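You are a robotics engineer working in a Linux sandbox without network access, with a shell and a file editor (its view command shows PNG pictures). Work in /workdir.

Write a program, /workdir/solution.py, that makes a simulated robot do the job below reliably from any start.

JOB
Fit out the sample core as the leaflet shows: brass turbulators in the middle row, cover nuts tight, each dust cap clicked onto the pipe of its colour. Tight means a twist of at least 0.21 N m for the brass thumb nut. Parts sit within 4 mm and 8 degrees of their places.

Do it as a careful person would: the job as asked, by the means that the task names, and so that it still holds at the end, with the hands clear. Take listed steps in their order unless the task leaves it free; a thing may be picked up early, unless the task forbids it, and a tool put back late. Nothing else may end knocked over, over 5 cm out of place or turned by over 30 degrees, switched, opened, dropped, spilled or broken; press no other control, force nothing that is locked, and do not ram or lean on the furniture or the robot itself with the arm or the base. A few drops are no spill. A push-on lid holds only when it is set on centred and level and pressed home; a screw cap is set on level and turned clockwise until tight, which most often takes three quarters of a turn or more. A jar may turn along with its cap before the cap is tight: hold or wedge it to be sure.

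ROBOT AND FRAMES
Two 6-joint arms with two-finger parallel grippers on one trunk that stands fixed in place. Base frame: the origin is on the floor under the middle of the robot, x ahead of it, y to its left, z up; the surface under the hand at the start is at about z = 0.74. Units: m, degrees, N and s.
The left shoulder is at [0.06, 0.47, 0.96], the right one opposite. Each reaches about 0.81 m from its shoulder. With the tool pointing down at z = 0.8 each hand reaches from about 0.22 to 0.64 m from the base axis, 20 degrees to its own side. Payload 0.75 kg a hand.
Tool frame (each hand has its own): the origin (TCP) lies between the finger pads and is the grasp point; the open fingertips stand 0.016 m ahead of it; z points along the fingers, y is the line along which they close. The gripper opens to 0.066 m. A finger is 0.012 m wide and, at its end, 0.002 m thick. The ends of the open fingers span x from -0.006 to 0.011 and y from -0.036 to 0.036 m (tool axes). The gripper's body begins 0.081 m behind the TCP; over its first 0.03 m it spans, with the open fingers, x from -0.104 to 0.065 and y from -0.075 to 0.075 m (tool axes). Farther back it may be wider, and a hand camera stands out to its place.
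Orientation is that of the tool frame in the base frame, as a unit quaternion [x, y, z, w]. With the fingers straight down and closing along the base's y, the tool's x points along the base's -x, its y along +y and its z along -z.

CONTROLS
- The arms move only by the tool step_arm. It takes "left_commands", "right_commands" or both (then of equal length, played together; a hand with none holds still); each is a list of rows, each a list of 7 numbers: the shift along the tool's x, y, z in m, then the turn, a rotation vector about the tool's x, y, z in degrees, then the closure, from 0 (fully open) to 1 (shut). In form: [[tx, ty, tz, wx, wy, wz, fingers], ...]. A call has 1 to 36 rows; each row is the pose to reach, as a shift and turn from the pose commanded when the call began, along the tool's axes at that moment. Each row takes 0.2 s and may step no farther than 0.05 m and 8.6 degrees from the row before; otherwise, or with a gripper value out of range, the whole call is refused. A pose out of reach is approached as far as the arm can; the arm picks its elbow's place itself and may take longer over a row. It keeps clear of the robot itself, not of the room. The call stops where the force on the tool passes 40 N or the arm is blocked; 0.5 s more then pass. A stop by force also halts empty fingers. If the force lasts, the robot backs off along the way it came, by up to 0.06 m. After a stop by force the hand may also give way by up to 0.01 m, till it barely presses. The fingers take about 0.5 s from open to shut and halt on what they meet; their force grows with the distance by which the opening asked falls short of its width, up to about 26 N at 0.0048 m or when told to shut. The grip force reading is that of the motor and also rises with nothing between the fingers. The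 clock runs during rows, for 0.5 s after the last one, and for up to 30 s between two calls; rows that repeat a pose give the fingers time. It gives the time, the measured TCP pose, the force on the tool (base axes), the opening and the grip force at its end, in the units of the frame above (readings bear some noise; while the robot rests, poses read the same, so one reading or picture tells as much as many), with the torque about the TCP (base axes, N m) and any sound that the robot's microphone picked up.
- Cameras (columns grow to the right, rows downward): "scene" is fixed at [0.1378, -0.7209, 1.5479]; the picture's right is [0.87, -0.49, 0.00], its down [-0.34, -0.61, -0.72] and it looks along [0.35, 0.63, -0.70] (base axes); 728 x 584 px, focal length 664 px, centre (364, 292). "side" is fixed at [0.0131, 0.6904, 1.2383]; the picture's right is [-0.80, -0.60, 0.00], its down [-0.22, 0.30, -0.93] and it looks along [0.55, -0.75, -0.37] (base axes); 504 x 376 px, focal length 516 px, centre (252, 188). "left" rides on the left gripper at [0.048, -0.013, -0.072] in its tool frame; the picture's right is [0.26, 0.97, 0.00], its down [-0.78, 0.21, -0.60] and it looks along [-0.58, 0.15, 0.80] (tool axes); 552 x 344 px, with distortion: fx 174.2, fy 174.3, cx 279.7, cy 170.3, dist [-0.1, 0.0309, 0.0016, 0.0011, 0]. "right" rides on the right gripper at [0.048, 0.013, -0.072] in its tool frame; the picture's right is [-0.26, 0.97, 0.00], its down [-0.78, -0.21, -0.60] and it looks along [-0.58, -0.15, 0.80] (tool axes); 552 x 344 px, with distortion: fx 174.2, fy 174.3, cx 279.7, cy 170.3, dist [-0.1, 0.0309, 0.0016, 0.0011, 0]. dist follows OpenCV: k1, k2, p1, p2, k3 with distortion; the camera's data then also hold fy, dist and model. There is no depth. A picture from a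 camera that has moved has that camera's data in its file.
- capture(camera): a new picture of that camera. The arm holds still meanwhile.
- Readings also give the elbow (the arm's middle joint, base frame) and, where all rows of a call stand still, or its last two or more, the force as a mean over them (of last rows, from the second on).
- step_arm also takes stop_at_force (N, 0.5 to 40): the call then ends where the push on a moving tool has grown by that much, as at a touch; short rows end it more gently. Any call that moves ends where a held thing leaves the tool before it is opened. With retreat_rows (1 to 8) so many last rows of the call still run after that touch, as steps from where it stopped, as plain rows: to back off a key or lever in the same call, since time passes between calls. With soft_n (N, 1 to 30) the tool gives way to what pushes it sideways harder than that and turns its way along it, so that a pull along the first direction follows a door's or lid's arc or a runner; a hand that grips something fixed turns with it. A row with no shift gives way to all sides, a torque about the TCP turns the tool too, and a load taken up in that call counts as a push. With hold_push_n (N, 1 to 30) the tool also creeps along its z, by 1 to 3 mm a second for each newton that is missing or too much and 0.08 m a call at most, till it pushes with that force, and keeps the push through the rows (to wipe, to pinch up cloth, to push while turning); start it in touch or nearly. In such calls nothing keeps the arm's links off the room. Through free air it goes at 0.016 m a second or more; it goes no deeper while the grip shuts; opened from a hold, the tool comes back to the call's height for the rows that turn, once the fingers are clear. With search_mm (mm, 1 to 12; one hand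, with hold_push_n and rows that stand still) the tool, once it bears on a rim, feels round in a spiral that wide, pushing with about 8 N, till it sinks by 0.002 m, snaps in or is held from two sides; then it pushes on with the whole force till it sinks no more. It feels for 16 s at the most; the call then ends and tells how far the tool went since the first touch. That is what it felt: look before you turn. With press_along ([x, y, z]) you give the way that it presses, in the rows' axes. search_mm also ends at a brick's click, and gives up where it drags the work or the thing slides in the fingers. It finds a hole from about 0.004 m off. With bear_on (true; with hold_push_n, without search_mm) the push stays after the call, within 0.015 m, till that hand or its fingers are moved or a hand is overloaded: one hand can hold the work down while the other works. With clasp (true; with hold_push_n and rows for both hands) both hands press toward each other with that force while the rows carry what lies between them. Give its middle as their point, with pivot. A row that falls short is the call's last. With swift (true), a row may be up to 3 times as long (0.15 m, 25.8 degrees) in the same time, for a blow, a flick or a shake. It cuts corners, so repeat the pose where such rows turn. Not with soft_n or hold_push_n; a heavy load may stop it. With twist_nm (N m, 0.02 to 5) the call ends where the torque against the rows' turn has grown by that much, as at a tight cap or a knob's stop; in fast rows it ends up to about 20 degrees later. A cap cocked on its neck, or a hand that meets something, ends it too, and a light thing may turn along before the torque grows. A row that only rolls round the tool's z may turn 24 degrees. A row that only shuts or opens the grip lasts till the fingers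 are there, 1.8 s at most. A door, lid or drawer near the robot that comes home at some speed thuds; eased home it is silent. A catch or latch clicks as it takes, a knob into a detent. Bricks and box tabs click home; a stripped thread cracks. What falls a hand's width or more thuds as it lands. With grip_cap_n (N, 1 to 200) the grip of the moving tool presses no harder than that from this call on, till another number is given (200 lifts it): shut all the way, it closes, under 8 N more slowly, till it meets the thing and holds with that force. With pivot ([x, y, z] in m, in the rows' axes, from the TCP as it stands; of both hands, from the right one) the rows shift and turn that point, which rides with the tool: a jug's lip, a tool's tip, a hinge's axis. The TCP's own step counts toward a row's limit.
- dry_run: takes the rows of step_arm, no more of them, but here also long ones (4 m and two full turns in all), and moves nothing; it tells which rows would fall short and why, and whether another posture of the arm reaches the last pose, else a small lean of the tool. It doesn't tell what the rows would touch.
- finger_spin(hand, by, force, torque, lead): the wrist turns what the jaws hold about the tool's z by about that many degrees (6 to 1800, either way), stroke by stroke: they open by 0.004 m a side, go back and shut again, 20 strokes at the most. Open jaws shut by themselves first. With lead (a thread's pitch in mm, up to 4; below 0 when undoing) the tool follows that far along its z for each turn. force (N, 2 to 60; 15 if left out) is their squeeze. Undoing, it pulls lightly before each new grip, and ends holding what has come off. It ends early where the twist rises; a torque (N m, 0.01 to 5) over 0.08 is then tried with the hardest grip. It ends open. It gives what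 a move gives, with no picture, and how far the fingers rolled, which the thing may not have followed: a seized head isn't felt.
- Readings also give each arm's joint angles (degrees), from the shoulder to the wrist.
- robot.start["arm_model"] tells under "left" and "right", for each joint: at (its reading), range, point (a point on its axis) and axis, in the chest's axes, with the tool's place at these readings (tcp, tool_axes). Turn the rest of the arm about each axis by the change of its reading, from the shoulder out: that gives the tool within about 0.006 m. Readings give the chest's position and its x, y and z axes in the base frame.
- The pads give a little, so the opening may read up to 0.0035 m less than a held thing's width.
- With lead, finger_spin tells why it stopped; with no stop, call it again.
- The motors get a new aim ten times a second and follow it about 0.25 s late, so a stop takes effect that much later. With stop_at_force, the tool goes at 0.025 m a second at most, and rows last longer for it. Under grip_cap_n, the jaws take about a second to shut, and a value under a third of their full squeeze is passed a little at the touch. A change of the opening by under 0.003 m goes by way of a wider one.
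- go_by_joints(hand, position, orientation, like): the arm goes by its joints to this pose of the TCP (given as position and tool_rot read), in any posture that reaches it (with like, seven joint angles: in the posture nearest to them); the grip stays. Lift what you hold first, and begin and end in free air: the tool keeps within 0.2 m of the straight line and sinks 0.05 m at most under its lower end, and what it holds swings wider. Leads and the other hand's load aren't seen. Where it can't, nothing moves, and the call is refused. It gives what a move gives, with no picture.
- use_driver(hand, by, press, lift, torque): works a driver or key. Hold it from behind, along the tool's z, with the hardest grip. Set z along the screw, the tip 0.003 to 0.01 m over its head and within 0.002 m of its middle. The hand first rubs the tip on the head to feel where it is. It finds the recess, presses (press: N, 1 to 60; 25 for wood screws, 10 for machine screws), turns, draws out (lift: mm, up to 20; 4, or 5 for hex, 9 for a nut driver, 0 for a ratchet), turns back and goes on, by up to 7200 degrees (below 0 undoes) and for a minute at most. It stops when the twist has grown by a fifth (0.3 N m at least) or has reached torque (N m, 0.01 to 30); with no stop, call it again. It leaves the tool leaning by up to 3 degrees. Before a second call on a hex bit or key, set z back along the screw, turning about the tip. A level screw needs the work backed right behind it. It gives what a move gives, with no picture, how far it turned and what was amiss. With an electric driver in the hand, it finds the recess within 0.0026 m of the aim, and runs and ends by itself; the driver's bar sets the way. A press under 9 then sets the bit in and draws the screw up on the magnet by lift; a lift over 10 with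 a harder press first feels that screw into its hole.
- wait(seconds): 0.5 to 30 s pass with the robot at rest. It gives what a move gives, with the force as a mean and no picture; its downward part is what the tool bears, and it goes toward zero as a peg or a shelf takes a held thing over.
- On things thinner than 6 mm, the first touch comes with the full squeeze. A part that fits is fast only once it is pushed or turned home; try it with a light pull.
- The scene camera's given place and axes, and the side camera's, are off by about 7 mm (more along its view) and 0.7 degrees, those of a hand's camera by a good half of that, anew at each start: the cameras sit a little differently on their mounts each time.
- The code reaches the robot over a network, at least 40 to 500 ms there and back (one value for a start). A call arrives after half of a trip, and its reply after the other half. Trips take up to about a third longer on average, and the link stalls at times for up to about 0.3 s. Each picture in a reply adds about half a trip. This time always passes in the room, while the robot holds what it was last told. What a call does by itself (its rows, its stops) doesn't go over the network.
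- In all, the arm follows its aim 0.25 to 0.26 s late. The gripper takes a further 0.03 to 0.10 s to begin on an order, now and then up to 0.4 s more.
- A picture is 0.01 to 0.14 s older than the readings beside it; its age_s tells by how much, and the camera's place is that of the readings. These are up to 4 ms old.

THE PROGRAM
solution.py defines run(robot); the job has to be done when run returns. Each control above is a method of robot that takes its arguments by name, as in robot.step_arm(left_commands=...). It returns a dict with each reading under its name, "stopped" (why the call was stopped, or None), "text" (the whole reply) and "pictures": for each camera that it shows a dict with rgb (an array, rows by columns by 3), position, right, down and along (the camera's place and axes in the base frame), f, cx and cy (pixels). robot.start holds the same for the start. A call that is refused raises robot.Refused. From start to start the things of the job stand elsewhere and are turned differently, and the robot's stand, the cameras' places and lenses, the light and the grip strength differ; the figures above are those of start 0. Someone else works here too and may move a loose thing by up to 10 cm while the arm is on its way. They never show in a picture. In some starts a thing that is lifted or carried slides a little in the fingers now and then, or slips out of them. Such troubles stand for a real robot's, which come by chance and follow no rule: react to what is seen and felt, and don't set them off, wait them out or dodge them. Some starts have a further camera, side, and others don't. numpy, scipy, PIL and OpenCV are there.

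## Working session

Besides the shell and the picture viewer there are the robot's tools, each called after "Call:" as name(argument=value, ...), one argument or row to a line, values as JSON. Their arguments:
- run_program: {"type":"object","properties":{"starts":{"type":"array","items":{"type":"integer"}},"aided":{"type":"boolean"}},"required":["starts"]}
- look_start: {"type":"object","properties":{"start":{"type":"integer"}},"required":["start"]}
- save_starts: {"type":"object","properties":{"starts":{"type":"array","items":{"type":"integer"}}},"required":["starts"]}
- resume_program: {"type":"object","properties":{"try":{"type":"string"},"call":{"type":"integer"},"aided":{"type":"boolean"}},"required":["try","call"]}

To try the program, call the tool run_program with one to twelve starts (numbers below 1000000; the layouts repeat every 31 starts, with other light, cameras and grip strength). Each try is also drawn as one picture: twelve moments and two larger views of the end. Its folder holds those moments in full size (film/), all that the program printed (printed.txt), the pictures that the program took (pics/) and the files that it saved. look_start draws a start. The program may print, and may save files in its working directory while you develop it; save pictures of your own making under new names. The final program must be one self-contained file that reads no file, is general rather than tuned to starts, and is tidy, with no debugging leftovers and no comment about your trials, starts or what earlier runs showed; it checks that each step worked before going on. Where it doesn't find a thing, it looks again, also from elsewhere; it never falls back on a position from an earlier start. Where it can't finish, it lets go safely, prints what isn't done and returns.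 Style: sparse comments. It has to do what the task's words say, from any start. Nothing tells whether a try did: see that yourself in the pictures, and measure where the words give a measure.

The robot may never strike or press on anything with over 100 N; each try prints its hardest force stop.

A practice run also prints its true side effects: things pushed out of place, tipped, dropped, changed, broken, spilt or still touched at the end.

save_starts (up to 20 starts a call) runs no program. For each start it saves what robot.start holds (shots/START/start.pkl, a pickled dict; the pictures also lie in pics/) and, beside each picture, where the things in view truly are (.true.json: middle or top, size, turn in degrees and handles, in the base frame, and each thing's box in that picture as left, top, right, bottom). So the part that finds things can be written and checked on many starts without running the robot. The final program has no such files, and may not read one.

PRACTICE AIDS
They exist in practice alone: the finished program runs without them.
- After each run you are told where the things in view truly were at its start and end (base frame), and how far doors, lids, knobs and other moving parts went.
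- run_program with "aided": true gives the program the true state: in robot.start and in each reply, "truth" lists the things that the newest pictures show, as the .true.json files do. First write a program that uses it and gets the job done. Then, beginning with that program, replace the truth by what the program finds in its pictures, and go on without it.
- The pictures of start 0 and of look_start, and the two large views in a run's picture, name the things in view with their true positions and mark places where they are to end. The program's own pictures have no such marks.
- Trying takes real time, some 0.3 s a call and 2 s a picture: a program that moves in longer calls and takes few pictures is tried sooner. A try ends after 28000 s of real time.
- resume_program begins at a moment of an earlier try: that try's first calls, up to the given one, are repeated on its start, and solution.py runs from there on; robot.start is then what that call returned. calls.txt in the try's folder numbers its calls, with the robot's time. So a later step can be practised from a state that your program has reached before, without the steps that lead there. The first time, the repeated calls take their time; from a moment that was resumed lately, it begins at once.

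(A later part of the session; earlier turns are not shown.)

Call:
run_program(
  starts=[44,47,48,52,54,57,32,35,31,34,36,38],
  aided=false,
)

```text
start 44: the program ran to its end; ended at 1573 s after 678 calls; force stops 0; side effects: none; picture: runs/044_start44/film.png
truly, at the start (base frame, m): steel turbulator middle [0.457, 0.296, 0.786], turned -124.0 degrees; steel turbulator middle [0.423, 0.224, 0.786], turned -115.0 degrees; steel turbulator middle [0.499, 0.277, 0.786], turned -106.0 degrees; steel turbulator middle [0.482, 0.24, 0.786], turned -124.0 degrees; steel turbulator middle [0.523, 0.221, 0.786], turned -115.0 degrees; steel turbulator middle [0.506, 0.185, 0.786], turned -106.0 degrees; steel turbulator middle [0.582, 0.237, 0.786], turned -124.0 degrees; steel turbulator middle [0.565, 0.201, 0.786], turned -115.0 degrees; brass turbulator middle [0.44, 0.26, 0.786], turned -106.0 degrees; brass turbulator middle [0.465, 0.204, 0.786], turned -124.0 degrees; brass turbulator middle [0.541, 0.257, 0.786], turned -115.0 degrees; header gasket middle [0.384, -0.325, 0.757], turned -105.0 degrees; header cover middle [0.641, -0.345, 0.765], turned -93.0 degrees; brass thumb nut middle [0.365, -0.098, 0.747], turned -112.0 degrees; brass thumb nut middle [0.432, -0.103, 0.747], turned -119.0 degrees; red dust cap middle [0.35, -0.159, 0.748], turned -147.0 degrees
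truly, at the end (base frame, m): steel turbulator middle [0.568, -0.126, 0.788], turned 81.0 degrees; steel turbulator middle [0.567, -0.015, 0.788], turned 115.0 degrees; steel turbulator middle [0.567, -0.091, 0.788], turned -65.0 degrees; steel turbulator middle [0.567, -0.052, 0.788], turned -51.0 degrees; steel turbulator middle [0.502, -0.128, 0.788], turned -68.0 degrees; steel turbulator middle [0.502, -0.088, 0.788], turned -68.0 degrees; steel turbulator middle [0.502, -0.052, 0.788], turned -60.0 degrees; steel turbulator middle [0.502, -0.013, 0.788], turned -63.0 degrees; brass turbulator middle [0.534, -0.107, 0.788], turned -66.0 degrees; brass turbulator middle [0.534, -0.07, 0.788], turned -61.0 degrees; brass turbulator middle [0.534, -0.032, 0.788], turned -42.0 degrees; header gasket middle [0.535, -0.07, 0.813], turned -90.0 degrees; header cover middle [0.536, -0.069, 0.839], turned -90.0 degrees; brass thumb nut middle [0.535, -0.155, 0.847], turned -98.0 degrees; brass thumb nut middle [0.535, 0.015, 0.847], turned -108.0 degrees; red dust cap middle [0.535, 0.065, 0.811], turned -147.0 degrees
The core is fitted out.

start 47: the program ran to its end; ended at 1516 s after 692 calls; force stops 0; side effects: none; picture: runs/044_start47/film.png
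truly, at the start (base frame, m): steel turbulator middle [0.444, 0.276, 0.786], turned -138.0 degrees; steel turbulator middle [0.393, 0.214, 0.786], turned -129.0 degrees; steel turbulator middle [0.479, 0.247, 0.786], turned -120.0 degrees; steel turbulator middle [0.454, 0.216, 0.786], turned -138.0 degrees; steel turbulator middle [0.49, 0.187, 0.786], turned -129.0 degrees; steel turbulator middle [0.465, 0.156, 0.786], turned -120.0 degrees; steel turbulator middle [0.551, 0.189, 0.786], turned -138.0 degrees; steel turbulator middle [0.526, 0.158, 0.786], turned -129.0 degrees; brass turbulator middle [0.419, 0.245, 0.786], turned -120.0 degrees; brass turbulator middle [0.429, 0.185, 0.786], turned -138.0 degrees; brass turbulator middle [0.515, 0.218, 0.786], turned -129.0 degrees; header gasket middle [0.435, -0.372, 0.757], turned -60.0 degrees; header cover middle [0.678, -0.4, 0.765], turned -118.0 degrees; brass thumb nut middle [0.382, -0.111, 0.747], turned -101.0 degrees; brass thumb nut middle [0.422, -0.215, 0.747], turned -98.0 degrees; red dust cap middle [0.42, -0.019, 0.748], turned -95.0 degrees
truly, at the end (base frame, m): steel turbulator middle [0.502, -0.089, 0.788], turned 113.0 degrees; steel turbulator middle [0.566, -0.126, 0.788], turned -92.0 degrees; steel turbulator middle [0.502, -0.052, 0.788], turned 116.0 degrees; steel turbulator middle [0.502, -0.126, 0.788], turned 112.0 degrees; steel turbulator middle [0.566, -0.052, 0.788], turned 123.0 degrees; steel turbulator middle [0.566, -0.09, 0.788], turned 115.0 degrees; steel turbulator middle [0.502, -0.014, 0.788], turned 123.0 degrees; steel turbulator middle [0.566, -0.014, 0.788], turned 125.0 degrees; brass turbulator middle [0.534, -0.109, 0.788], turned 112.0 degrees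; brass turbulator middle [0.534, -0.032, 0.788], turned 139.0 degrees; brass turbulator middle [0.536, -0.069, 0.788], turned 111.0 degrees; header gasket middle [0.535, -0.069, 0.813], turned -90.0 degrees; header cover middle [0.535, -0.069, 0.839], turned -90.0 degrees; brass thumb nut middle [0.535, -0.155, 0.847], turned -73.0 degrees; brass thumb nut middle [0.535, 0.015, 0.847], turned -106.0 degrees; red dust cap middle [0.535, 0.065, 0.811], turned -84.0 degrees
The core is fitted out.

start 48: the program ran to its end; ended at 1335 s after 656 calls; force stops 1, the hardest at 40 N; side effects: none; picture: runs/044_start48/film.png
truly, at the start (base frame, m): steel turbulator middle [0.343, 0.314, 0.786], turned -85.0 degrees; steel turbulator middle [0.362, 0.236, 0.786], turned -76.0 degrees; steel turbulator middle [0.387, 0.325, 0.786], turned -67.0 degrees; steel turbulator middle [0.397, 0.286, 0.786], turned -85.0 degrees; steel turbulator middle [0.442, 0.297, 0.786], turned -76.0 degrees; steel turbulator middle [0.451, 0.258, 0.786], turned -67.0 degrees; steel turbulator middle [0.477, 0.347, 0.786], turned -85.0 degrees; steel turbulator middle [0.486, 0.308, 0.786], turned -76.0 degrees; brass turbulator middle [0.352, 0.275, 0.786], turned -67.0 degrees; brass turbulator middle [0.407, 0.247, 0.786], turned -85.0 degrees; brass turbulator middle [0.432, 0.336, 0.786], turned -76.0 degrees; header gasket middle [0.489, -0.247, 0.757], turned -86.0 degrees; header cover middle [0.685, -0.282, 0.765], turned 92.0 degrees; brass thumb nut middle [0.434, 0.093, 0.747], turned 17.0 degrees; brass thumb nut middle [0.428, 0.029, 0.747], turned -156.0 degrees; red dust cap middle [0.377, -0.101, 0.748], turned -52.0 degrees
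truly, at the end (base frame, m): steel turbulator middle [0.502, 0.049, 0.788], turned -67.0 degrees; steel turbulator middle [0.567, 0.05, 0.788], turned -54.0 degrees; steel turbulator middle [0.567, 0.011, 0.788], turned -54.0 degrees; steel turbulator middle [0.567, 0.088, 0.788], turned -65.0 degrees; steel turbulator middle [0.502, 0.012, 0.788], turned -62.0 degrees; steel turbulator middle [0.503, -0.026, 0.788], turned -57.0 degrees; steel turbulator middle [0.566, -0.027, 0.788], turned -67.0 degrees; steel turbulator middle [0.502, 0.087, 0.788], turned -60.0 degrees; brass turbulator middle [0.535, 0.029, 0.788], turned -58.0 degrees; brass turbulator middle [0.535, -0.008, 0.788], turned -40.0 degrees; brass turbulator middle [0.535, 0.067, 0.788], turned -62.0 degrees; header gasket middle [0.535, 0.03, 0.813], turned -90.0 degrees; header cover middle [0.535, 0.03, 0.839], turned 89.0 degrees; brass thumb nut middle [0.535, 0.115, 0.847], turned 53.0 degrees; brass thumb nut middle [0.535, -0.055, 0.847], turned -112.0 degrees; red dust cap middle [0.535, 0.165, 0.811], turned -22.0 degrees
The core is fitted out.

start 52: the program ran to its end; ended at 1779 s after 727 calls; force stops 0; side effects: none; picture: runs/044_start52/film.png
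truly, at the start (base frame, m): steel turbulator middle [0.404, 0.216, 0.786], turned -66.0 degrees; steel turbulator middle [0.448, 0.15, 0.786], turned -57.0 degrees; steel turbulator middle [0.443, 0.242, 0.786], turned -48.0 degrees; steel turbulator middle [0.465, 0.208, 0.786], turned -66.0 degrees; steel turbulator middle [0.503, 0.233, 0.786], turned -57.0 degrees; steel turbulator middle [0.525, 0.2, 0.786], turned -48.0 degrees; steel turbulator middle [0.52, 0.292, 0.786], turned -66.0 degrees; steel turbulator middle [0.541, 0.259, 0.786], turned -57.0 degrees; brass turbulator middle [0.426, 0.183, 0.786], turned -48.0 degrees; brass turbulator middle [0.486, 0.175, 0.786], turned -66.0 degrees; brass turbulator middle [0.481, 0.267, 0.786], turned -57.0 degrees; header gasket middle [0.528, -0.34, 0.757], turned -79.0 degrees; header cover middle [0.723, -0.29, 0.765], turned -67.0 degrees; brass thumb nut middle [0.485, -0.054, 0.747], turned -79.0 degrees; brass thumb nut middle [0.48, -0.108, 0.747], turned 1.0 degrees; red dust cap middle [0.481, 0.003, 0.748], turned -116.0 degrees
truly, at the end (base frame, m): steel turbulator middle [0.616, -0.038, 0.788], turned -57.0 degrees; steel turbulator middle [0.553, -0.038, 0.788], turned -62.0 degrees; steel turbulator middle [0.617, -0.078, 0.788], turned 60.0 degrees; steel turbulator middle [0.553, -0.076, 0.788], turned -70.0 degrees; steel turbulator middle [0.553, 0.038, 0.788], turned -51.0 degrees; steel turbulator middle [0.554, 0.001, 0.788], turned -61.0 degrees; brass turbulator middle [0.585, -0.056, 0.788], turned -55.0 degrees; header gasket middle [0.585, -0.02, 0.813], turned -90.0 degrees; header cover middle [0.585, -0.021, 0.839], turned -90.0 degrees; brass thumb nut middle [0.585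, -0.105, 0.847], turned -18.0 degrees; brass thumb nut middle [0.585, 0.065, 0.847], turned 86.0 degrees; red dust cap middle [0.585, 0.115, 0.811], turned -111.0 degrees; blue dust cap middle [0.585, -0.155, 0.811], turned -156.0 degrees; gasket rest middle [0.528, -0.34, 0.748], turned -79.0 degrees; turbulator stand middle [0.479, 0.226, 0.775], turned -56.0 degrees
The core is fitted out.

start 54: the program ran to its end; ended at 1642 s after 720 calls; force stops 0; side effects: none; picture: runs/044_start54/film.png
truly, at the start (base frame, m): steel turbulator middle [0.345, 0.264, 0.786], turned -111.0 degrees; steel turbulator middle [0.329, 0.186, 0.786], turned -102.0 degrees; steel turbulator middle [0.39, 0.255, 0.786], turned -93.0 degrees; steel turbulator middle [0.382, 0.216, 0.786], turned -111.0 degrees; steel turbulator middle [0.427, 0.207, 0.786], turned -102.0 degrees; steel turbulator middle [0.419, 0.167, 0.786], turned -93.0 degrees; steel turbulator middle [0.48, 0.236, 0.786], turned -111.0 degrees; steel turbulator middle [0.472, 0.197, 0.786], turned -102.0 degrees; brass turbulator middle [0.337, 0.225, 0.786], turned -93.0 degrees; brass turbulator middle [0.374, 0.177, 0.786], turned -111.0 degrees; brass turbulator middle [0.435, 0.246, 0.786], turned -102.0 degrees; header gasket middle [0.439, -0.301, 0.757], turned -91.0 degrees; header cover middle [0.68, -0.332, 0.765], turned -107.0 degrees; brass thumb nut middle [0.399, -0.091, 0.747], turned -95.0 degrees; brass thumb nut middle [0.414, -0.157, 0.747], turned -4.0 degrees; red dust cap middle [0.409, -0.038, 0.748], turned -108.0 degrees
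truly, at the end (base frame, m): header gasket middle [0.535, -0.069, 0.813], turned -90.0 degrees; header cover middle [0.535, -0.069, 0.839], turned -90.0 degrees; brass thumb nut middle [0.535, -0.155, 0.847], turned -59.0 degrees; brass thumb nut middle [0.535, 0.015, 0.847], turned 45.0 degrees; red dust cap middle [0.535, 0.065, 0.811], turned -93.0 degrees; blue dust cap middle [0.535, -0.205, 0.811], turned -120.0 degrees; gasket rest middle [0.439, -0.301, 0.748], turned -91.0 degrees; turbulator stand middle [0.404, 0.214, 0.775], turned -102.0 degrees
The core is fitted out.

start 57: the program ran to its end; ended at 1434 s after 638 calls; force stops 0; side effects: none; picture: runs/044_start57/film.png
truly, at the start (base frame, m): steel turbulator middle [0.492, 0.314, 0.786], turned -89.0 degrees; steel turbulator middle [0.506, 0.235, 0.786], turned -80.0 degrees; steel turbulator middle [0.538, 0.322, 0.786], turned -71.0 degrees; steel turbulator middle [0.545, 0.283, 0.786], turned -89.0 degrees; steel turbulator middle [0.59, 0.291, 0.786], turned -80.0 degrees; steel turbulator middle [0.597, 0.252, 0.786], turned -71.0 degrees; steel turbulator middle [0.628, 0.338, 0.786], turned -89.0 degrees; steel turbulator middle [0.635, 0.299, 0.786], turned -80.0 degrees; brass turbulator middle [0.499, 0.275, 0.786], turned -71.0 degrees; brass turbulator middle [0.552, 0.243, 0.786], turned -89.0 degrees; brass turbulator middle [0.583, 0.33, 0.786], turned -80.0 degrees; header gasket middle [0.451, -0.227, 0.757], turned -91.0 degrees; header cover middle [0.67, -0.24, 0.765], turned -112.0 degrees; brass thumb nut middle [0.424, 0.002, 0.747], turned -102.0 degrees; brass thumb nut middle [0.388, -0.085, 0.747], turned -60.0 degrees;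 red dust cap middle [0.372, -0.012, 0.748], turned -90.0 degrees
truly, at the end (base frame, m): steel turbulator middle [0.566, -0.027, 0.788], turned -64.0 degrees; steel turbulator middle [0.565, 0.049, 0.788], turned -54.0 degrees; steel turbulator middle [0.566, 0.01, 0.788], turned -52.0 degrees; steel turbulator middle [0.502, 0.012, 0.788], turned -61.0 degrees; steel turbulator middle [0.502, -0.026, 0.788], turned -58.0 degrees; steel turbulator middle [0.566, 0.087, 0.788], turned -59.0 degrees; steel turbulator middle [0.502, 0.049, 0.788], turned -64.0 degrees; steel turbulator middle [0.502, 0.087, 0.788], turned -64.0 degrees; brass turbulator middle [0.534, -0.007, 0.788], turned -55.0 degrees; brass turbulator middle [0.534, 0.031, 0.788], turned -58.0 degrees; brass turbulator middle [0.534, 0.069, 0.788], turned -63.0 degrees; header gasket middle [0.535, 0.031, 0.813], turned -90.0 degrees; header cover middle [0.536, 0.031, 0.839], turned -90.0 degrees; brass thumb nut middle [0.535, -0.055, 0.847], turned -69.0 degrees; brass thumb nut middle [0.535, 0.115, 0.847], turned 3.0 degrees; red dust cap middle [0.535, 0.165, 0.811], turned -86.0 degrees
The core is fitted out.

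start 32: the program ran to its end; ended at 1491 s after 700 calls; force stops 0; side effects: none; picture: runs/044_start32/film.png
truly, at the start (base frame, m): steel turbulator middle [0.524, 0.37, 0.786], turned -126.0 degrees; steel turbulator middle [0.488, 0.299, 0.786], turned -117.0 degrees; steel turbulator middle [0.565, 0.349, 0.786], turned -108.0 degrees; steel turbulator middle [0.547, 0.314, 0.786], turned -126.0 degrees; steel turbulator middle [0.588, 0.293, 0.786], turned -117.0 degrees; steel turbulator middle [0.569, 0.257, 0.786], turned -108.0 degrees; steel turbulator middle [0.647, 0.307, 0.786], turned -126.0 degrees; steel turbulator middle [0.629, 0.272, 0.786], turned -117.0 degrees; brass turbulator middle [0.506, 0.335, 0.786], turned -108.0 degrees; brass turbulator middle [0.528, 0.278, 0.786], turned -126.0 degrees; brass turbulator middle [0.606, 0.328, 0.786], turned -117.0 degrees; header gasket middle [0.491, -0.239, 0.757], turned -97.0 degrees; header cover middle [0.691, -0.302, 0.765], turned -101.0 degrees; brass thumb nut middle [0.435, 0.08, 0.747], turned -119.0 degrees; brass thumb nut middle [0.474, 0.023, 0.747], turned -140.0 degrees; red dust cap middle [0.388, -0.009, 0.748], turned -151.0 degrees
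truly, at the end (base frame, m): header gasket middle [0.585, 0.03, 0.813], turned -90.0 degrees; header cover middle [0.584, 0.031, 0.839], turned -90.0 degrees; brass thumb nut middle [0.585, -0.055, 0.847], turned -87.0 degrees; brass thumb nut middle [0.585, 0.115, 0.847], turned -121.0 degrees; red dust cap middle [0.585, 0.165, 0.811], turned -137.0 degrees; blue dust cap middle [0.585, -0.105, 0.811], turned -172.0 degrees; turbulator stand middle [0.567, 0.304, 0.775], turned -118.0 degrees; gasket rest middle [0.491, -0.239, 0.748], turned -97.0 degrees
The core is fitted out.

start 35: the program ran to its end; ended at 1173 s after 576 calls; force stops 0; side effects: none; picture: runs/044_start35/film.png
truly, at the start (base frame, m): steel turbulator middle [0.46, 0.24, 0.786], turned -81.0 degrees; steel turbulator middle [0.484, 0.164, 0.786], turned -72.0 degrees; steel turbulator middle [0.504, 0.254, 0.786], turned -63.0 degrees; steel turbulator middle [0.516, 0.216, 0.786], turned -81.0 degrees; steel turbulator middle [0.56, 0.23, 0.786], turned -72.0 degrees; steel turbulator middle [0.572, 0.192, 0.786], turned -63.0 degrees; steel turbulator middle [0.592, 0.282, 0.786], turned -81.0 degrees; steel turbulator middle [0.604, 0.244, 0.786], turned -72.0 degrees; brass turbulator middle [0.472, 0.202, 0.786], turned -63.0 degrees; brass turbulator middle [0.528, 0.178, 0.786], turned -81.0 degrees; brass turbulator middle [0.548, 0.268, 0.786], turned -72.0 degrees; header gasket middle [0.58, -0.245, 0.757], turned -90.0 degrees; header cover middle [0.73, -0.25, 0.765], turned 88.0 degrees; brass thumb nut middle [0.517, 0.02, 0.747], turned -64.0 degrees; brass thumb nut middle [0.346, -0.127, 0.747], turned -67.0 degrees; red dust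 cap middle [0.516, -0.051, 0.748], turned -87.0 degrees
truly, at the end (base frame, m): steel turbulator middle [0.667, 0.05, 0.788], turned -21.0 degrees; steel turbulator middle [0.604, 0.013, 0.788], turned -55.0 degrees; steel turbulator middle [0.667, 0.085, 0.788], turned -28.0 degrees; steel turbulator middle [0.604, -0.025, 0.788], turned -62.0 degrees; steel turbulator middle [0.603, 0.048, 0.788], turned -53.0 degrees; steel turbulator middle [0.602, 0.088, 0.788], turned -54.0 degrees; steel turbulator middle [0.666, -0.027, 0.788], turned 54.0 degrees; steel turbulator middle [0.667, 0.013, 0.788], turned -52.0 degrees; brass turbulator middle [0.634, -0.007, 0.788], turned -54.0 degrees; brass turbulator middle [0.634, 0.068, 0.788], turned -36.0 degrees; brass turbulator middle [0.635, 0.031, 0.788], turned -52.0 degrees; header gasket middle [0.634, 0.03, 0.813], turned -90.0 degrees; header cover middle [0.635, 0.031, 0.839], turned 90.0 degrees; brass thumb nut middle [0.635, 0.115, 0.855], turned -120.0 degrees; brass thumb nut middle [0.635, -0.055, 0.847], turned -50.0 degrees; red dust cap middle [0.516, -0.051, 0.748], turned -87.0 degrees
Trying again: a joint would pass its limit
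Trying again: a joint would pass its limit
left thumb nut: a joint would pass its limit
Not done: left thumb nut, red cap, blue cap

start 31: the program ran to its end; ended at 1622 s after 800 calls; force stops 0; side effects: none; picture: runs/044_start31/film.png
truly, at the start (base frame, m): steel turbulator middle [0.429, 0.25, 0.786], turned -86.0 degrees; steel turbulator middle [0.447, 0.172, 0.786], turned -77.0 degrees; steel turbulator middle [0.473, 0.261, 0.786], turned -68.0 degrees; steel turbulator middle [0.483, 0.222, 0.786], turned -86.0 degrees; steel turbulator middle [0.527, 0.232, 0.786], turned -77.0 degrees; steel turbulator middle [0.537, 0.194, 0.786], turned -68.0 degrees; steel turbulator middle [0.563, 0.282, 0.786], turned -86.0 degrees; steel turbulator middle [0.572, 0.243, 0.786], turned -77.0 degrees; brass turbulator middle [0.438, 0.211, 0.786], turned -68.0 degrees; brass turbulator middle [0.492, 0.183, 0.786], turned -86.0 degrees; brass turbulator middle [0.518, 0.271, 0.786], turned -77.0 degrees; header gasket middle [0.502, -0.328, 0.757], turned -75.0 degrees; header cover middle [0.675, -0.349, 0.765], turned -96.0 degrees; brass thumb nut middle [0.377, -0.04, 0.747], turned -120.0 degrees; brass thumb nut middle [0.282, -0.318, 0.747], turned -72.0 degrees; red dust cap middle [0.322, -0.043, 0.748], turned -20.0 degrees
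truly, at the end (base frame, m): steel turbulator middle [0.566, -0.052, 0.788], turned -52.0 degrees; steel turbulator middle [0.503, -0.088, 0.788], turned -67.0 degrees; steel turbulator middle [0.567, -0.09, 0.788], turned -63.0 degrees; steel turbulator middle [0.503, -0.013, 0.788], turned -62.0 degrees; steel turbulator middle [0.502, -0.05, 0.788], turned -56.0 degrees; steel turbulator middle [0.566, -0.128, 0.788], turned 94.0 degrees; steel turbulator middle [0.503, -0.127, 0.788], turned -67.0 degrees; brass turbulator middle [0.535, -0.069, 0.788], turned -64.0 degrees; brass turbulator middle [0.534, -0.031, 0.788], turned -36.0 degrees; brass turbulator middle [0.536, -0.107, 0.788], turned -58.0 degrees; header gasket middle [0.535, -0.069, 0.813], turned -90.0 degrees; header cover middle [0.534, -0.071, 0.839], turned -90.0 degrees; brass thumb nut middle [0.535, -0.155, 0.847], turned -87.0 degrees; brass thumb nut middle [0.535, 0.015, 0.847], turned -135.0 degrees; red dust cap middle [0.535, 0.065, 0.812], turned 3.0 degrees; blue dust cap middle [0.535, -0.205, 0.811], turned -51.0 degrees
Trying again: the cover has moved
Trying again: the red cap is on its pipe, but no click was heard
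Trying again: the red cap is on its pipe, but no click was heard
red cap: the red cap is on its pipe, but no click was heard
Not done: red cap

start 34: the program ran to its end; ended at 1441 s after 667 calls; force stops 0; side effects: none; picture: runs/044_start34/film.png
truly, at the start (base frame, m): steel turbulator middle [0.481, 0.258, 0.786], turned -104.0 degrees; steel turbulator middle [0.474, 0.178, 0.786], turned -95.0 degrees; steel turbulator middle [0.527, 0.254, 0.786], turned -86.0 degrees; steel turbulator middle [0.523, 0.214, 0.786], turned -104.0 degrees; steel turbulator middle [0.569, 0.21, 0.786], turned -95.0 degrees; steel turbulator middle [0.566, 0.17, 0.786], turned -86.0 degrees; steel turbulator middle [0.618, 0.246, 0.786], turned -104.0 degrees; steel turbulator middle [0.615, 0.206, 0.786], turned -95.0 degrees; brass turbulator middle [0.478, 0.218, 0.786], turned -86.0 degrees; brass turbulator middle [0.52, 0.174, 0.786], turned -104.0 degrees; brass turbulator middle [0.573, 0.25, 0.786], turned -95.0 degrees; header gasket middle [0.462, -0.296, 0.757], turned -81.0 degrees; header cover middle [0.667, -0.319, 0.765], turned -80.0 degrees; brass thumb nut middle [0.363, -0.038, 0.747], turned 89.0 degrees; brass thumb nut middle [0.421, -0.107, 0.747], turned -120.0 degrees; red dust cap middle [0.406, -0.016, 0.748], turned -82.0 degrees
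truly, at the end (base frame, m): steel turbulator middle [0.502, -0.038, 0.788], turned -60.0 degrees; header gasket middle [0.535, -0.02, 0.813], turned -90.0 degrees; header cover middle [0.536, -0.019, 0.839], turned -90.0 degrees; brass thumb nut middle [0.535, -0.105, 0.847], turned 100.0 degrees; brass thumb nut middle [0.535, 0.065, 0.847], turned -77.0 degrees; red dust cap middle [0.535, 0.115, 0.811], turned -69.0 degrees; blue dust cap middle [0.535, -0.155, 0.811], turned 128.0 degrees; gasket rest middle [0.462, -0.296, 0.748], turned -81.0 degrees; turbulator stand middle [0.544, 0.214, 0.775], turned -94.0 degrees
Trying again: the blue cap is not as it was seen
The core is fitted out.

start 36: the program ran to its end; ended at 1678 s after 664 calls; force stops 1, the hardest at 40 N; side effects: none; picture: runs/044_start36/film.png
truly, at the start (base frame, m): steel turbulator middle [0.421, 0.255, 0.786], turned -67.0 degrees; steel turbulator middle [0.463, 0.187, 0.786], turned -58.0 degrees; steel turbulator middle [0.46, 0.279, 0.786], turned -49.0 degrees; steel turbulator middle [0.481, 0.245, 0.786], turned -67.0 degrees; steel turbulator middle [0.521, 0.269, 0.786], turned -58.0 degrees; steel turbulator middle [0.542, 0.235, 0.786], turned -49.0 degrees; steel turbulator middle [0.539, 0.327, 0.786], turned -67.0 degrees; steel turbulator middle [0.56, 0.293, 0.786], turned -58.0 degrees; brass turbulator middle [0.442, 0.221, 0.786], turned -49.0 degrees; brass turbulator middle [0.502, 0.211, 0.786], turned -67.0 degrees; brass turbulator middle [0.5, 0.303, 0.786], turned -58.0 degrees; header gasket middle [0.478, -0.307, 0.757], turned -99.0 degrees; header cover middle [0.662, -0.316, 0.765], turned -88.0 degrees; brass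 thumb nut middle [0.402, 0.011, 0.747], turned -110.0 degrees; brass thumb nut middle [0.421, -0.127, 0.747], turned -87.0 degrees; red dust cap middle [0.28, -0.001, 0.748], turned 56.0 degrees
truly, at the end (base frame, m): steel turbulator middle [0.567, -0.076, 0.788], turned -63.0 degrees; steel turbulator middle [0.503, -0.076, 0.788], turned -64.0 degrees; steel turbulator middle [0.568, 0.0, 0.788], turned -59.0 degrees; steel turbulator middle [0.568, 0.037, 0.788], turned -45.0 degrees; steel turbulator middle [0.503, -0.038, 0.788], turned -59.0 degrees; steel turbulator middle [0.502, 0.0, 0.788], turned -58.0 degrees; steel turbulator middle [0.502, 0.037, 0.788], turned -60.0 degrees; brass turbulator middle [0.535, -0.018, 0.788], turned -62.0 degrees; brass turbulator middle [0.534, -0.057, 0.788], turned -63.0 degrees; brass turbulator middle [0.534, 0.02, 0.788], turned -44.0 degrees; header gasket middle [0.534, -0.02, 0.813], turned -90.0 degrees; header cover middle [0.535, -0.02, 0.839], turned -90.0 degrees; brass thumb nut middle [0.535, 0.065, 0.847], turned -20.0 degrees; brass thumb nut middle [0.535, -0.105, 0.847], turned -14.0 degrees; red dust cap middle [0.535, 0.115, 0.811], turned 90.0 degrees; blue dust cap middle [0.535, -0.155, 0.811], turned -117.0 degrees
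Trying again: the right hand missed a part
The core is fitted out.

start 38: the program ran to its end; ended at 1480 s after 722 calls; force stops 0; side effects: none; picture: runs/044_start38/film.png
truly, at the start (base frame, m): steel turbulator middle [0.427, 0.247, 0.786], turned -94.0 degrees; steel turbulator middle [0.434, 0.167, 0.786], turned -85.0 degrees; steel turbulator middle [0.473, 0.251, 0.786], turned -76.0 degrees; steel turbulator middle [0.476, 0.211, 0.786], turned -94.0 degrees; steel turbulator middle [0.522, 0.215, 0.786], turned -85.0 degrees; steel turbulator middle [0.525, 0.175, 0.786], turned -76.0 degrees; steel turbulator middle [0.564, 0.258, 0.786], turned -94.0 degrees; steel turbulator middle [0.568, 0.219, 0.786], turned -85.0 degrees; brass turbulator middle [0.43, 0.207, 0.786], turned -76.0 degrees; brass turbulator middle [0.48, 0.171, 0.786], turned -94.0 degrees; brass turbulator middle [0.519, 0.255, 0.786], turned -85.0 degrees; header gasket middle [0.496, -0.368, 0.757], turned -86.0 degrees; header cover middle [0.676, -0.354, 0.765], turned -104.0 degrees; brass thumb nut middle [0.339, -0.327, 0.747], turned -63.0 degrees; brass thumb nut middle [0.372, -0.176, 0.747], turned -115.0 degrees; red dust cap middle [0.399, -0.086, 0.748], turned -86.0 degrees
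truly, at the end (base frame, m): steel turbulator middle [0.567, -0.013, 0.788], turned -59.0 degrees; steel turbulator middle [0.502, -0.088, 0.788], turned -67.0 degrees; steel turbulator middle [0.566, -0.127, 0.788], turned 86.0 degrees; steel turbulator middle [0.502, -0.127, 0.788], turned -68.0 degrees; steel turbulator middle [0.503, -0.05, 0.788], turned -59.0 degrees; steel turbulator middle [0.502, -0.012, 0.788], turned -63.0 degrees; brass turbulator middle [0.536, -0.108, 0.788], turned -76.0 degrees; brass turbulator middle [0.534, -0.03, 0.788], turned -41.0 degrees; header gasket middle [0.534, -0.07, 0.813], turned -90.0 degrees; header cover middle [0.535, -0.071, 0.839], turned -90.0 degrees; brass thumb nut middle [0.535, 0.015, 0.847], turned 41.0 degrees; brass thumb nut middle [0.535, -0.155, 0.847], turned -80.0 degrees; red dust cap middle [0.535, 0.065, 0.811], turned -68.0 degrees; blue dust cap middle [0.535, -0.205, 0.811], turned -72.0 degrees; gasket rest middle [0.496, -0.368, 0.748], turned -86.0 degrees; turbulator stand middle [0.498, 0.215, 0.775], turned -86.0 degrees
The core is fitted out.
```

```bash
cd /workdir && grep -n -E "TROUBLE|PICK|DONE|NOTE" runs/044_start35/log.txt | tail -22 | cut -c1-200; echo; L=$(grep -n "TROUBLE" runs/044_start35/log.txt | head -1 | cut -d: -f1); sed -n "$((L-22)),$((L+14))p" runs/044_start35/log.txt | cut -c1-220
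```

```text
392:[378] NOTE first [ 1.43 -0.39 -1.34] op 26.5 Fo [ 0. -1.  3.] M [0.03, 0.12, 0.06] lag [-0.11  0.24 -0.13] []
396:[381] NOTE span 1.1 [ 1.03 -0.41 -0.81] op 26.5 Fo [-3. -6. -1.] M [0.2, -0.22, 0.18] lag [ 0.48  0.9  -0.79] []
487:[470] NOTE stroke 1591 9 True 0.15 [ 0.21  1.11 -5.88] op 26.6 Fo [ 1.  2. -4.] M [0.03, 0.25, 0.08] lag [ 0.23 -0.24 -0.2 ] []
512:[494] NOTE stroke 2021 72 False 0.15 [ 0.05  0.38 -7.87] op 26.8 Fo [-7. -8.  1.] M [0.16, -0.05, 0.16] lag [ 0.01  0.43 -0.14] []
517:[498] NOTE stroke 2093 72 False 0.15 [ 0.38  0.56 -8.22] op 26.4 Fo [-5. -8.  0.] M [0.17, -0.01, 0.15] lag [-0.25  0.52 -0.18] []
522:[502] NOTE stroke 2165 72 False 0.15 [-0.38  0.38 -7.99] op 26.8 Fo [ -9. -11.   2.] M [0.18, 0.08, 0.12] lag [-0.15  0.37 -0.26] []
529:[507] NOTE stroke 2171 6 True 0.15 [-0.38  0.27 -8.32] op 27.0 Fo [ 5.  4. -4.] M [-0.04, 0.18, 0.03] lag [ 0.18 -0.23 -0.13] []
534:[511] NOTE stroke 2204 34 False 0.50 [-0.85  0.06 -7.11] op 26.4 Fo [ 8.  5. -3.] M [0.1, 0.19, 0.05] lag [-0.49 -0.29  0.31] []
539:[515] NOTE stroke 2238 34 False 0.50 [-0.54  0.22 -7.63] op 26.4 Fo [-8. -7.  2.] M [0.2, -0.1, 0.26] lag [-1.07 -0.07  1.3 ] []
544:[519] NOTE stroke 2271 33 False 0.50 [ 0.24  0.56 -6.93] op 26.7 Fo [-7. -7.  2.] M [0.04, -0.03, 0.2] lag [-1.32  0.24  1.79] []
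549:[523] NOTE stroke 2305 34 False 0.50 [ 0.28  0.79 -8.63] op 27.0 Fo [10.  6. -2.] M [0.03, 0.23, 0.11] lag [-0.11 -0.75  0.32] []
554:[527] NOTE stroke 2339 34 False 0.50 [-1.19 -0.08 -9.11] op 26.5 Fo [-6. -6.  0.] M [0.21, -0.1, 0.07] lag [-0.65  0.12  0.22] []
559:[531] NOTE stroke 2372 34 False 0.50 [-0.58  0.3  -7.87] op 26.8 Fo [-5. -5.  1.] M [0.14, -0.07, 0.32] lag [-0.39  0.6   0.83] []
566:[536] NOTE stroke 2397 25 True 0.23 [-0.05  0.52 -8.14] op 26.9 Fo [-1.  1. -3.] M [0.15, -0.1, -0.02] lag [ 0.59 -0.22 -0.68] []
570:[539] DONE Nut t 1104.3 []
571:[539] PICK thumb nut left [516.82  15.79 749.75] t0 yaw 0 lean 42 az -20
590:[556] NOTE docked [ 1.47 -1.26  3.17] op 26.2 Fo [-11.  10.  -1.] M [-0.05, -0.14, -0.1] lag [-0.16 -0.08 -0.23] []
593:[558] NOTE first [ 0.33 -0.34 -0.11] op 26.2 Fo [-11.   5.   2.] M [-0.03, -0.07, 0.1] lag [ 0.18  0.52 -0.22] []
597:[561] NOTE span 1.0 [-0.01 -0.28 -0.09] op 26.2 Fo [-13.   5.  -2.] M [-0.18, -0.21, 0.14] lag [-0.15  0.86  0.28] []
599:[562] TROUBLE Trouble('a joint would pass its limit')
606:[567] TROUBLE Trouble('a joint would pass its limit')
614:[573] TROUBLE Trouble('a joint would pass its limit')

[545]   mv l 3 [511.7   17.59 766.24] q [ 51.  53.  72. -53.  27.  74.] lag [-0.1  -0.23 -0.69 -0.55 -0.25  0.64] F [-4.6  5.7  3.1] M [0.16, 0.06, 0.14] op 41.8 0.0 t 1119.1 
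[546]   mv l 2 [512.59  16.82 760.22] q [ 51.  54.  71. -53.  27.  75.] lag [-0.06 -0.52 -0.16 -1.47 -0.5   1.52] F [-4.6  5.6  4.3] M [0.16, 0.02, 0.14] op 41.8 0.0 t 1120.0 
[547]   mv l 5 [513.9   15.49 761.8 ] q [ 51.  54.  72. -55.  26.  77.] lag [-0.09 -0.51 -0.25  0.26 -0.04 -0.38] F [-1.   0.7  2.3] M [0.11, 0.06, 0.13] op 26.2 24.7 t 1121.8 
[548]   mv l 4 [513.8   14.04 801.03] q [ 51.  50.  72. -49.  29.  70.] lag [-0.07 -2.9   0.06 -0.25  0.14  0.02] F [ 5.1 -7.4 -5.7] M [-0.13, -0.06, -0.11] op 26.2 24.9 t 1123.2 
[549]   mv l 11 [632.02 106.67 893.86] q [ 41.  57.  39. -38.  61.  65.] lag [-0.17 -0.56 -0.47 -0.51  0.07  0.17] F [-10.4   8.9  -0.7] M [-0.12, -0.06, -0.1] op 26.2 25.5 t 1126.2 
[550] HOVER [632.96 108.44 869.82] [ 1.44 -0.93  2.4  -0.38 -1.12  0.01] [(31, 0.62), (47, 0.92)]
[550] APPEARS [ 0.23 -0.63  0.34  0.12 -0.21  0.21] 89 0.84
[551]   mv l 3 [631.7  107.97 889.4 ] q [ 41.  58.  38. -38.  61.  65.] lag [-0.21 -0.41 -0.87 -0.19  0.18 -0.14] F [-10.9   9.2  -0.6] M [-0.09, -0.1, -0.14] op 26.2 24.8 t 1127.6 
[552]   mv l 3 [631.08 108.08 880.7 ] q [ 41.  59.  38. -38.  61.  65.] lag [-0.22 -0.52  0.01 -0.45 -0.34  0.16] F [-5.8  3.4  0.8] M [0.03, -0.05, -0.01] op 26.2 25.4 t 1128.8 
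[553]   mv l 2 [631.57 109.   874.77] q [ 41.  59.  38. -38.  61.  65.] lag [-0.17 -1.04  1.05 -0.94 -1.18  0.63] F [-3.6  3.7  1.9] M [0.12, 0.13, 0.12] op 26.2 24.6 t 1129.8 
[554]   mv l 2 [630.6  107.91 868.01] q [ 41.  59.  41. -39.  58.  66.] lag [ 0.04 -3.   -0.73 -0.41  0.4   0.21] F [ 17.4 -12.7  -3.7] M [0.16, 0.14, 0.11] op 26.2 24.7 t 1130.8 
[555]   mv l 2 [631.29 108.58 871.67] q [ 41.  59.  40. -39.  59.  67.] lag [-0.25 -0.31 -1.21 -0.11  0.31 -0.18] F [-10.3   9.   -0.3] M [-0.09, -0.14, -0.16] op 26.2 24.6 t 1131.8 
[556]   mv l 3 [632.67 107.28 871.17] q [ 41.  59.  38. -39.  60.  67.] lag [-0.28 -0.85 -0.19 -0.16 -0.08 -0.23] F [-10.7   9.8  -0.8] M [-0.05, -0.14, -0.1] op 26.2 25.3 t 1132.9 
[556] NOTE docked [ 1.47 -1.26  3.17] op 26.2 Fo [-11.  10.  -1.] M [-0.05, -0.14, -0.1] lag [-0.16 -0.08 -0.23] []
[557]   mv l 4 [631.37 107.78 868.07] q [ 41.  59.  39. -39.  60.  67.] lag [-0.28 -2.82 -0.14 -0.11  0.2  -0.27] F [ 7.  -5.6 -3.8] M [0.11, -0.14, 0.01] op 26.2 25.1 t 1134.3 
[558]   mv l 20 [634.47 112.5  867.91] q [ 23.  58.  41.  35.  58. -62.] lag [-0.27 -0.   -1.03  0.18  0.52 -0.22] F [-11.    4.9   2.1] M [-0.03, -0.07, 0.1] op 26.2 24.9 t 1138.9 
[558] NOTE first [ 0.33 -0.34 -0.11] op 26.2 Fo [-11.   5.   2.] M [-0.03, -0.07, 0.1] lag [ 0.18  0.52 -0.22] []
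[559]   mv l 4 [634.99 112.33 867.84] q [ 23.  60.  38.  35.  60. -62.] lag [-0.39 -0.27 -1.39 -0.11 -0.43  0.64] F [-25.6  11.1   2.6] M [0.05, -0.23, 0.13] op 26.2 24.6 t 1140.3 
[560]   mv l 4 [633.74 112.9  867.72] q [ 23.  57.  43.  36.  56. -63.] lag [ 0.31 -3.16 -0.18 -0.13  0.72 -0.15] F [23.7 -9.5 -4.6] M [0.03, 0.24, -0.08] op 26.2 24.9 t 1141.7 
[561]   mv l 4 [634.11 112.63 867.92] q [ 23.  58.  41.  35.  58. -62.] lag [-0.25 -0.13 -1.82 -0.15  0.86  0.28] F [-13.2   5.4  -1.8] M [-0.18, -0.21, 0.14] op 26.2 25.3 t 1143.0 
[561] NOTE span 1.0 [-0.01 -0.28 -0.09] op 26.2 Fo [-13.   5.  -2.] M [-0.18, -0.21, 0.14] lag [-0.15  0.86  0.28] []
[562]   mv l 3 [634.2  112.62 868.03] q [ 23.  58.  41.  35.  58. -62.] lag [-0.23 -0.21 -1.65 -0.16  0.73  0.4 ] F [-6.8  2.6 -0.7] M [-0.08, 0.0, 0.04] op 38.7 0.0 t 1144.8 
[562] TROUBLE Trouble('a joint would pass its limit')
[563]   mv l 3 [634.2  112.62 868.03] q [ 23.  58.  41.  35.  58. -62.] lag [-0.23 -0.21 -1.65 -0.16  0.73  0.4 ] F [ 2.5 -0.7 -0.2] M [-0.01, 0.07, -0.01] op 42.3 0.1 t 1146.6 
[564]   mv l 5 [635.14 112.7  897.84] q [ 23.  57.  38.  34.  61. -60.] lag [-0.18 -3.03 -0.82 -0.28  0.21  0.4 ] F [ 0.2  0.3 -4.5] M [-0.09, -0.12, 0.14] op 42.3 0.1 t 1148.2 
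[564] PRINT Trying again: a joint would pass its limit
[565]   mv l 18 [628.12 103.78 872.51] q [ 47.  60.  51. -76.  57. 103.] lag [ 0.07 -0.19 -0.14 -0.68 -0.11  0.05] F [ 0.3 -0.3  1.8] M [0.07, 0.07, 0.19] op 42.3 0.1 t 1154.1 
[566]   mv l 4 [628.01 103.92 870.31] q [ 47.  60.  52. -76.  57. 103.] lag [-0.19 -0.27 -0.38 -0.25  0.22 -0.05] F [-2.3  2.3  2.3] M [0.0, 0.01, 0.05] op 38.0 0.0 t 1155.5 
[567]   mv l 3 [628.51 106.41 869.38] q [ 46.  60.  51. -76.  58. 103.] lag [-0.07 -0.47 -0.12 -0.46 -0.27  0.3 ] F [-9.3 10.1  3.7] M [-0.04, 0.01, -0.23] op 26.4 25.3 t 1156.9 
[567] TROUBLE Trouble('a joint would pass its limit')
[568]   mv l 3 [628.51 105.92 868.9 ] q [ 46.  60.  51. -76.  57. 103.] lag [-0.06 -0.41 -0.34 -0.32  0.02  0.06] F [ 2.2 -2.3  1.7] M [0.06, 0.01, 0.18] op 42.2 0.0 t 1158.3 
[569]   mv l 5 [628.29 103.47 897.34] q [ 46.  57.  51. -73.  57. 100.] lag [-0.06 -2.92 -0.74 -0.39  0.58 -0.08] F [ 1.1 -0.9 -4.6] M [-0.05, -0.04, -0.2] op 42.2 0.1 t 1159.8 
[569] PRINT Trying again: a joint would pass its limit
[570]   mv l 1 [628.48 102.14 901.6 ] q [ 46.  57.  51. -72.  58.  98.] lag [-0.05 -3.26  0.05 -0.8  -0.17  0.3 ] F [ 5.  -5.1 -3. ] M [-0.03, 0.05, -0.1] op 42.2 0.1 t 1160.9 
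[571]   mv l 5 [625.58 103.6  868.97] q [ 47.  60.  51. -75.  58. 103.] lag [-0.16 -0.4  -0.31 -0.78 -0.55  0.23] F [-4.3  4.7  3.1] M [0.04, 0.05, 0.19] op 42.2 0.1 t 1162.7 
[572]   mv l 4 [625.78 102.82 867.58] q [ 47.  60.  51. -76.  58. 103.] lag [-0.42 -2.84  0.22 -0.63 -0.31  0.18] F [ 0.3 -0.9 -3.2] M [-0.01, -0.03, -0.07] op 38.7 0.2 t 1164.1 
[573]   mv l 3 [626.58 105.89 867.57] q [ 47.  60.  51. -75.  58. 103.] lag [-0.21 -2.76  0.19 -0.93 -0.58  0.38] F [-3.   1.6 -0.9] M [0.15, -0.03, -0.03] op 26.3 25.0 t 1165.4 
```

```bash
cd /workdir && L=$(grep -n "PICK red" runs/044_start31/log.txt | tail -1 | cut -d: -f1); sed -n "$L,\$p" runs/044_start31/log.txt | grep -E "NOTE|>>|TROUBLE|HOVER|APPEARS|PICK|DONE" | head -70 | cut -c1-220
```

```text
[686] PICK red cap left [320.65 -41.06 748.5 ] t0 yaw 0 lean 24 az -63
[699] HOVER [532.45  68.17 838.48] [ 0.06  0.1  -0.64  0.01  0.75 -0.  ] [(30, 1.0), (30, 1.0)]
[699] APPEARS [ 0.4  -0.45  1.31  0.03  0.02  0.34] 109 0.72
[707] NOTE docked [ 0.47 -1.2   1.12] op 22.0 Fo [-0. -1.  2.] M [0.04, 0.1, -0.01] lag [-0.56 -0.74  0.62] []
[708] NOTE slip [-0.1   0.62 -2.51] op 22.0 Fo [2. 1. 2.] M [0.02, -0.14, 0.0] lag [-0.06  0.15  0.5 ] []
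[709] NOTE slip [-1.26  1.24 -1.57] op 22.0 Fo [ 8. -7. -0.] M [-0.05, -0.11, 0.01] lag [-0.28  0.17  0.26] []
[710] NOTE slip [-0.33  1.42 -4.14] op 22.0 Fo [11. -8. -2.] M [0.0, -0.09, -0.01] lag [-0.22 -0.2   0.42] []
[711] NOTE on [ -0.13   1.31 -10.15] op 22.0 Fo [-0.  2.  2.] M [0.04, 0.08, 0.01] lag [-0.56 -0.69  0.95] []
[712] NOTE press 8 [ -0.28   1.46 -11.52] op 22.0 Fo [ 3. -1.  2.] M [-0.28, -0.28, 0.01] lag [-0.29  0.12  0.08] []
[713] NOTE press 12 [ -0.31   1.78 -13.49] op 22.0 Fo [ 3. -3.  7.] M [-0.17, -0.26, -0.02] lag [-0.17  0.34  0.1 ] []
[714]    >> step_arm None ['heard: snap']
[714] NOTE press 16 [  0.07   1.82 -14.98] op 22.0 Fo [12. -9. 12.] M [0.1, 0.03, 0.02] lag [-0.2   0.94  0.04] []
[715]    >> step_arm None ['heard: pop']
[715] NOTE eased [  0.25   1.15 -13.57] op 22.0 Fo [-1.  2.  2.] M [-0.06, -0.07, 0.02] lag [-0.16 -0.51  0.1 ] []
[716] NOTE again [ 0.04  1.28 -5.64] op 22.0 Fo [ 0. -1. -4.] M [-0.07, -0.11, -0.01] lag [-0.29 -0.37  0.33] []
[717] NOTE press 8 [-0.79  2.21 -7.1 ] op 22.0 Fo [ 6. -5.  4.] M [0.02, -0.05, 0.01] lag [-0.32  0.38  0.14] []
[718] NOTE press 12 [ -2.02   3.3  -10.04] op 22.0 Fo [ 8. -7.  7.] M [-0.04, -0.03, 0.02] lag [-0.22  0.23  0.31] []
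[719] NOTE press 16 [ -2.24   3.28 -11.43] op 22.0 Fo [ 9. -7. 10.] M [-0.21, -0.28, 0.01] lag [-0.4   1.06  0.13] []
[720] NOTE press 20 [ -2.08   3.19 -11.95] op 22.0 Fo [12. -9. 14.] M [-0.01, 0.09, 0.04] lag [-0.07  1.14 -0.07] []
[721] NOTE press 24 [ -1.96   3.13 -12.23] op 22.0 Fo [ 14. -12.  14.] M [0.01, 0.05, 0.0] lag [-0.37  1.05  0.06] []
[722] NOTE eased [ -1.53   3.09 -11.72] op 22.0 Fo [ 5. -4. -0.] M [0.06, 0.03, -0.03] lag [-0.37 -0.05  0.48] []
[723] NOTE again [-1.78  3.39 -7.76] op 22.0 Fo [ 2. -0. -4.] M [-0.14, -0.09, -0.02] lag [-0.3 -0.8  0.5] []
[724] NOTE press 8 [-2.61  3.73 -8.72] op 21.8 Fo [-1. -0.  3.] M [-0.21, -0.27, 0.02] lag [-0.36  0.2   0.21] []
[725] NOTE press 12 [ -2.19   3.58 -10.75] op 21.7 Fo [ 9. -7. 11.] M [0.07, 0.06, -0.03] lag [-0.14  1.11 -0.08] []
[726] NOTE press 16 [ -2.38   3.53 -11.43] op 21.7 Fo [10. -8. 12.] M [0.05, 0.05, 0.02] lag [-0.33  0.64 -0.02] []
[727] NOTE press 20 [ -2.37   3.53 -11.73] op 21.7 Fo [12. -9. 14.] M [-0.02, 0.07, 0.0] lag [-0.18  0.94 -0.02] []
[728] NOTE press 24 [ -2.49   3.37 -12.02] op 21.7 Fo [ 9. -8. 15.] M [-0.13, -0.11, 0.02] lag [-0.33  1.25 -0.04] []
[729] NOTE eased [ -2.35   3.16 -10.7 ] op 21.7 Fo [-2.  2. -3.] M [-0.05, -0.1, 0.03] lag [-0.09 -0.73  0.18] []
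[736]    >> step_arm None ['heard: snap']
[737] NOTE press 10 [-3.3   1.95 -3.37] op 0.2 Fo [ 2. -2.  8.] M [-0.14, -0.08, 0.01] lag [-0.29  0.28  0.35] []
[738] NOTE press 16 [-3.11  2.25 -3.57] op 0.2 Fo [ 7. -5. 13.] M [0.03, 0.0, 0.0] lag [-0.02  0.77  0.05] []
[739] NOTE press 22 [-3.66  2.49 -3.73] op 0.2 Fo [ 6. -5. 17.] M [-0.02, -0.08, 0.01] lag [-0.31  0.87  0.2 ] []
[740] NOTE press 28 [-3.96  2.75 -4.  ] op 0.2 Fo [ 9. -6. 22.] M [-0.29, -0.29, 0.0] lag [-0.42  1.53  0.21] []
[741] NOTE press 34 [-4.1   2.92 -4.1 ] op 0.2 Fo [ 17. -14.  26.] M [-0.04, 0.03, 0.04] lag [ 0.03  1.56 -0.1 ] []
[742] NOTE eased [-4.82  3.04 -2.84] op 0.2 Fo [-3.  2. -3.] M [-0.07, -0.14, -0.01] lag [-0.33 -0.87  0.1 ] []
[743] TROUBLE Trouble('the red cap is on its pipe, but no click was heard')
[751] NOTE press 10 [-2.88  2.39 -3.34] op 0.3 Fo [-2.  2.  8.] M [-0.17, -0.12, -0.02] lag [-0.27  0.37  0.2 ] []
[752] NOTE press 16 [-3.16  2.59 -3.42] op 0.3 Fo [ 8. -5. 14.] M [0.06, 0.01, 0.0] lag [-0.05  0.59 -0.14] []
[753] NOTE press 22 [-3.84  2.98 -3.58] op 0.3 Fo [ 6. -4. 15.] M [-0.15, -0.19, 0.01] lag [-0.27  0.68  0.16] []
[754] NOTE press 28 [-4.02  3.18 -3.76] op 0.3 Fo [ 5. -5. 20.] M [-0.31, -0.23, 0.02] lag [-0.15  1.26  0.01] []
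[755] NOTE press 34 [-4.58  3.58 -4.05] op 0.3 Fo [ 7. -6. 25.] M [-0.22, -0.19, 0.04] lag [-0.18  1.74  0.03] []
[756] NOTE eased [-1.46  0.41  3.42] op 0.3 Fo [-5.  6. -1.] M [-0.08, -0.15, -0.01] lag [-0.12 -1.33  0.01] []
[757] TROUBLE Trouble('the red cap is on its pipe, but no click was heard')
[765] NOTE press 10 [-2.21  1.92 -3.38] op 0.1 Fo [ 9. -8. 11.] M [-0.04, 0.02, 0.02] lag [-0.26  0.34  0.21] []
[766] NOTE press 16 [-2.69  2.82 -3.56] op 0.1 Fo [ 6. -5. 13.] M [-0.22, -0.19, -0.01] lag [-0.1   0.71  0.06] []
[767] NOTE press 22 [-3.05  3.01 -3.65] op 0.1 Fo [ 6. -5. 16.] M [-0.2, -0.26, -0.01] lag [-0.05  1.01 -0.1 ] []
[768] NOTE press 28 [-3.8   2.95 -3.72] op 0.1 Fo [12. -8. 21.] M [-0.22, -0.23, 0.05] lag [-0.27  1.22  0.  ] []
[769] NOTE press 34 [-3.96  3.05 -3.9 ] op 0.1 Fo [ 14. -11.  26.] M [-0.1, -0.05, 0.05] lag [-0.14  1.66  0.05] []
[770] NOTE eased [-3.67  2.92 -0.18] op 0.1 Fo [-4.  4. -2.] M [-0.08, -0.11, 0.01] lag [-0.09 -1.08  0.05] []
[771] TROUBLE Trouble('the red cap is on its pipe, but no click was heard')
[775] PICK blue cap right [428.83  97.61 748.5 ] t0 yaw 0 lean 39 az 47
[786] HOVER [ 532.64 -205.21  840.33] [0.11 0.15 0.6  0.05 0.68 0.  ] [(31, 1.0), (31, 1.0)]
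[786] APPEARS [-1.18 -0.42  0.19 -0.22 -0.11  0.11] 115 0.91
[791] NOTE docked [-0.08 -0.34 -1.98] op 21.8 Fo [2. 1. 2.] M [0.0, 0.17, 0.1] lag [-0.12 -0.26  0.28] []
[792] NOTE slip [-0.31 -0.6  -2.28] op 21.8 Fo [ 5.  2. -4.] M [0.1, 0.03, 0.08] lag [ 0.09  0.02 -0.07] []
[793] NOTE slip [-0.85 -1.08 -4.81] op 21.8 Fo [ 0. -0.  1.] M [0.09, -0.13, -0.04] lag [-0.16  0.3   0.08] []
[794] NOTE on [  0.07  -0.28 -10.63] op 21.8 Fo [-1. -2.  3.] M [-0.07, 0.12, 0.14] lag [-0.2  -0.05  0.29] []
[795] NOTE press 8 [ -0.24  -0.75 -12.05] op 21.8 Fo [2. 2. 6.] M [0.11, 0.02, 0.05] lag [-0.35 -0.    0.05] []
[796]    >> step_arm None ['heard: snap']
[796] NOTE press 12 [ -0.12  -0.75 -13.05] op 21.8 Fo [ 4.  2. 13.] M [0.14, 0.03, 0.06] lag [-1.1   0.12  0.46] []
[797] NOTE eased [  0.38   0.18 -12.85] op 21.8 Fo [-3. -2. -4.] M [-0.12, 0.08, -0.1] lag [ 0.15 -0.03 -0.06] []
[799] DONE Cap t 1618.5 []
```

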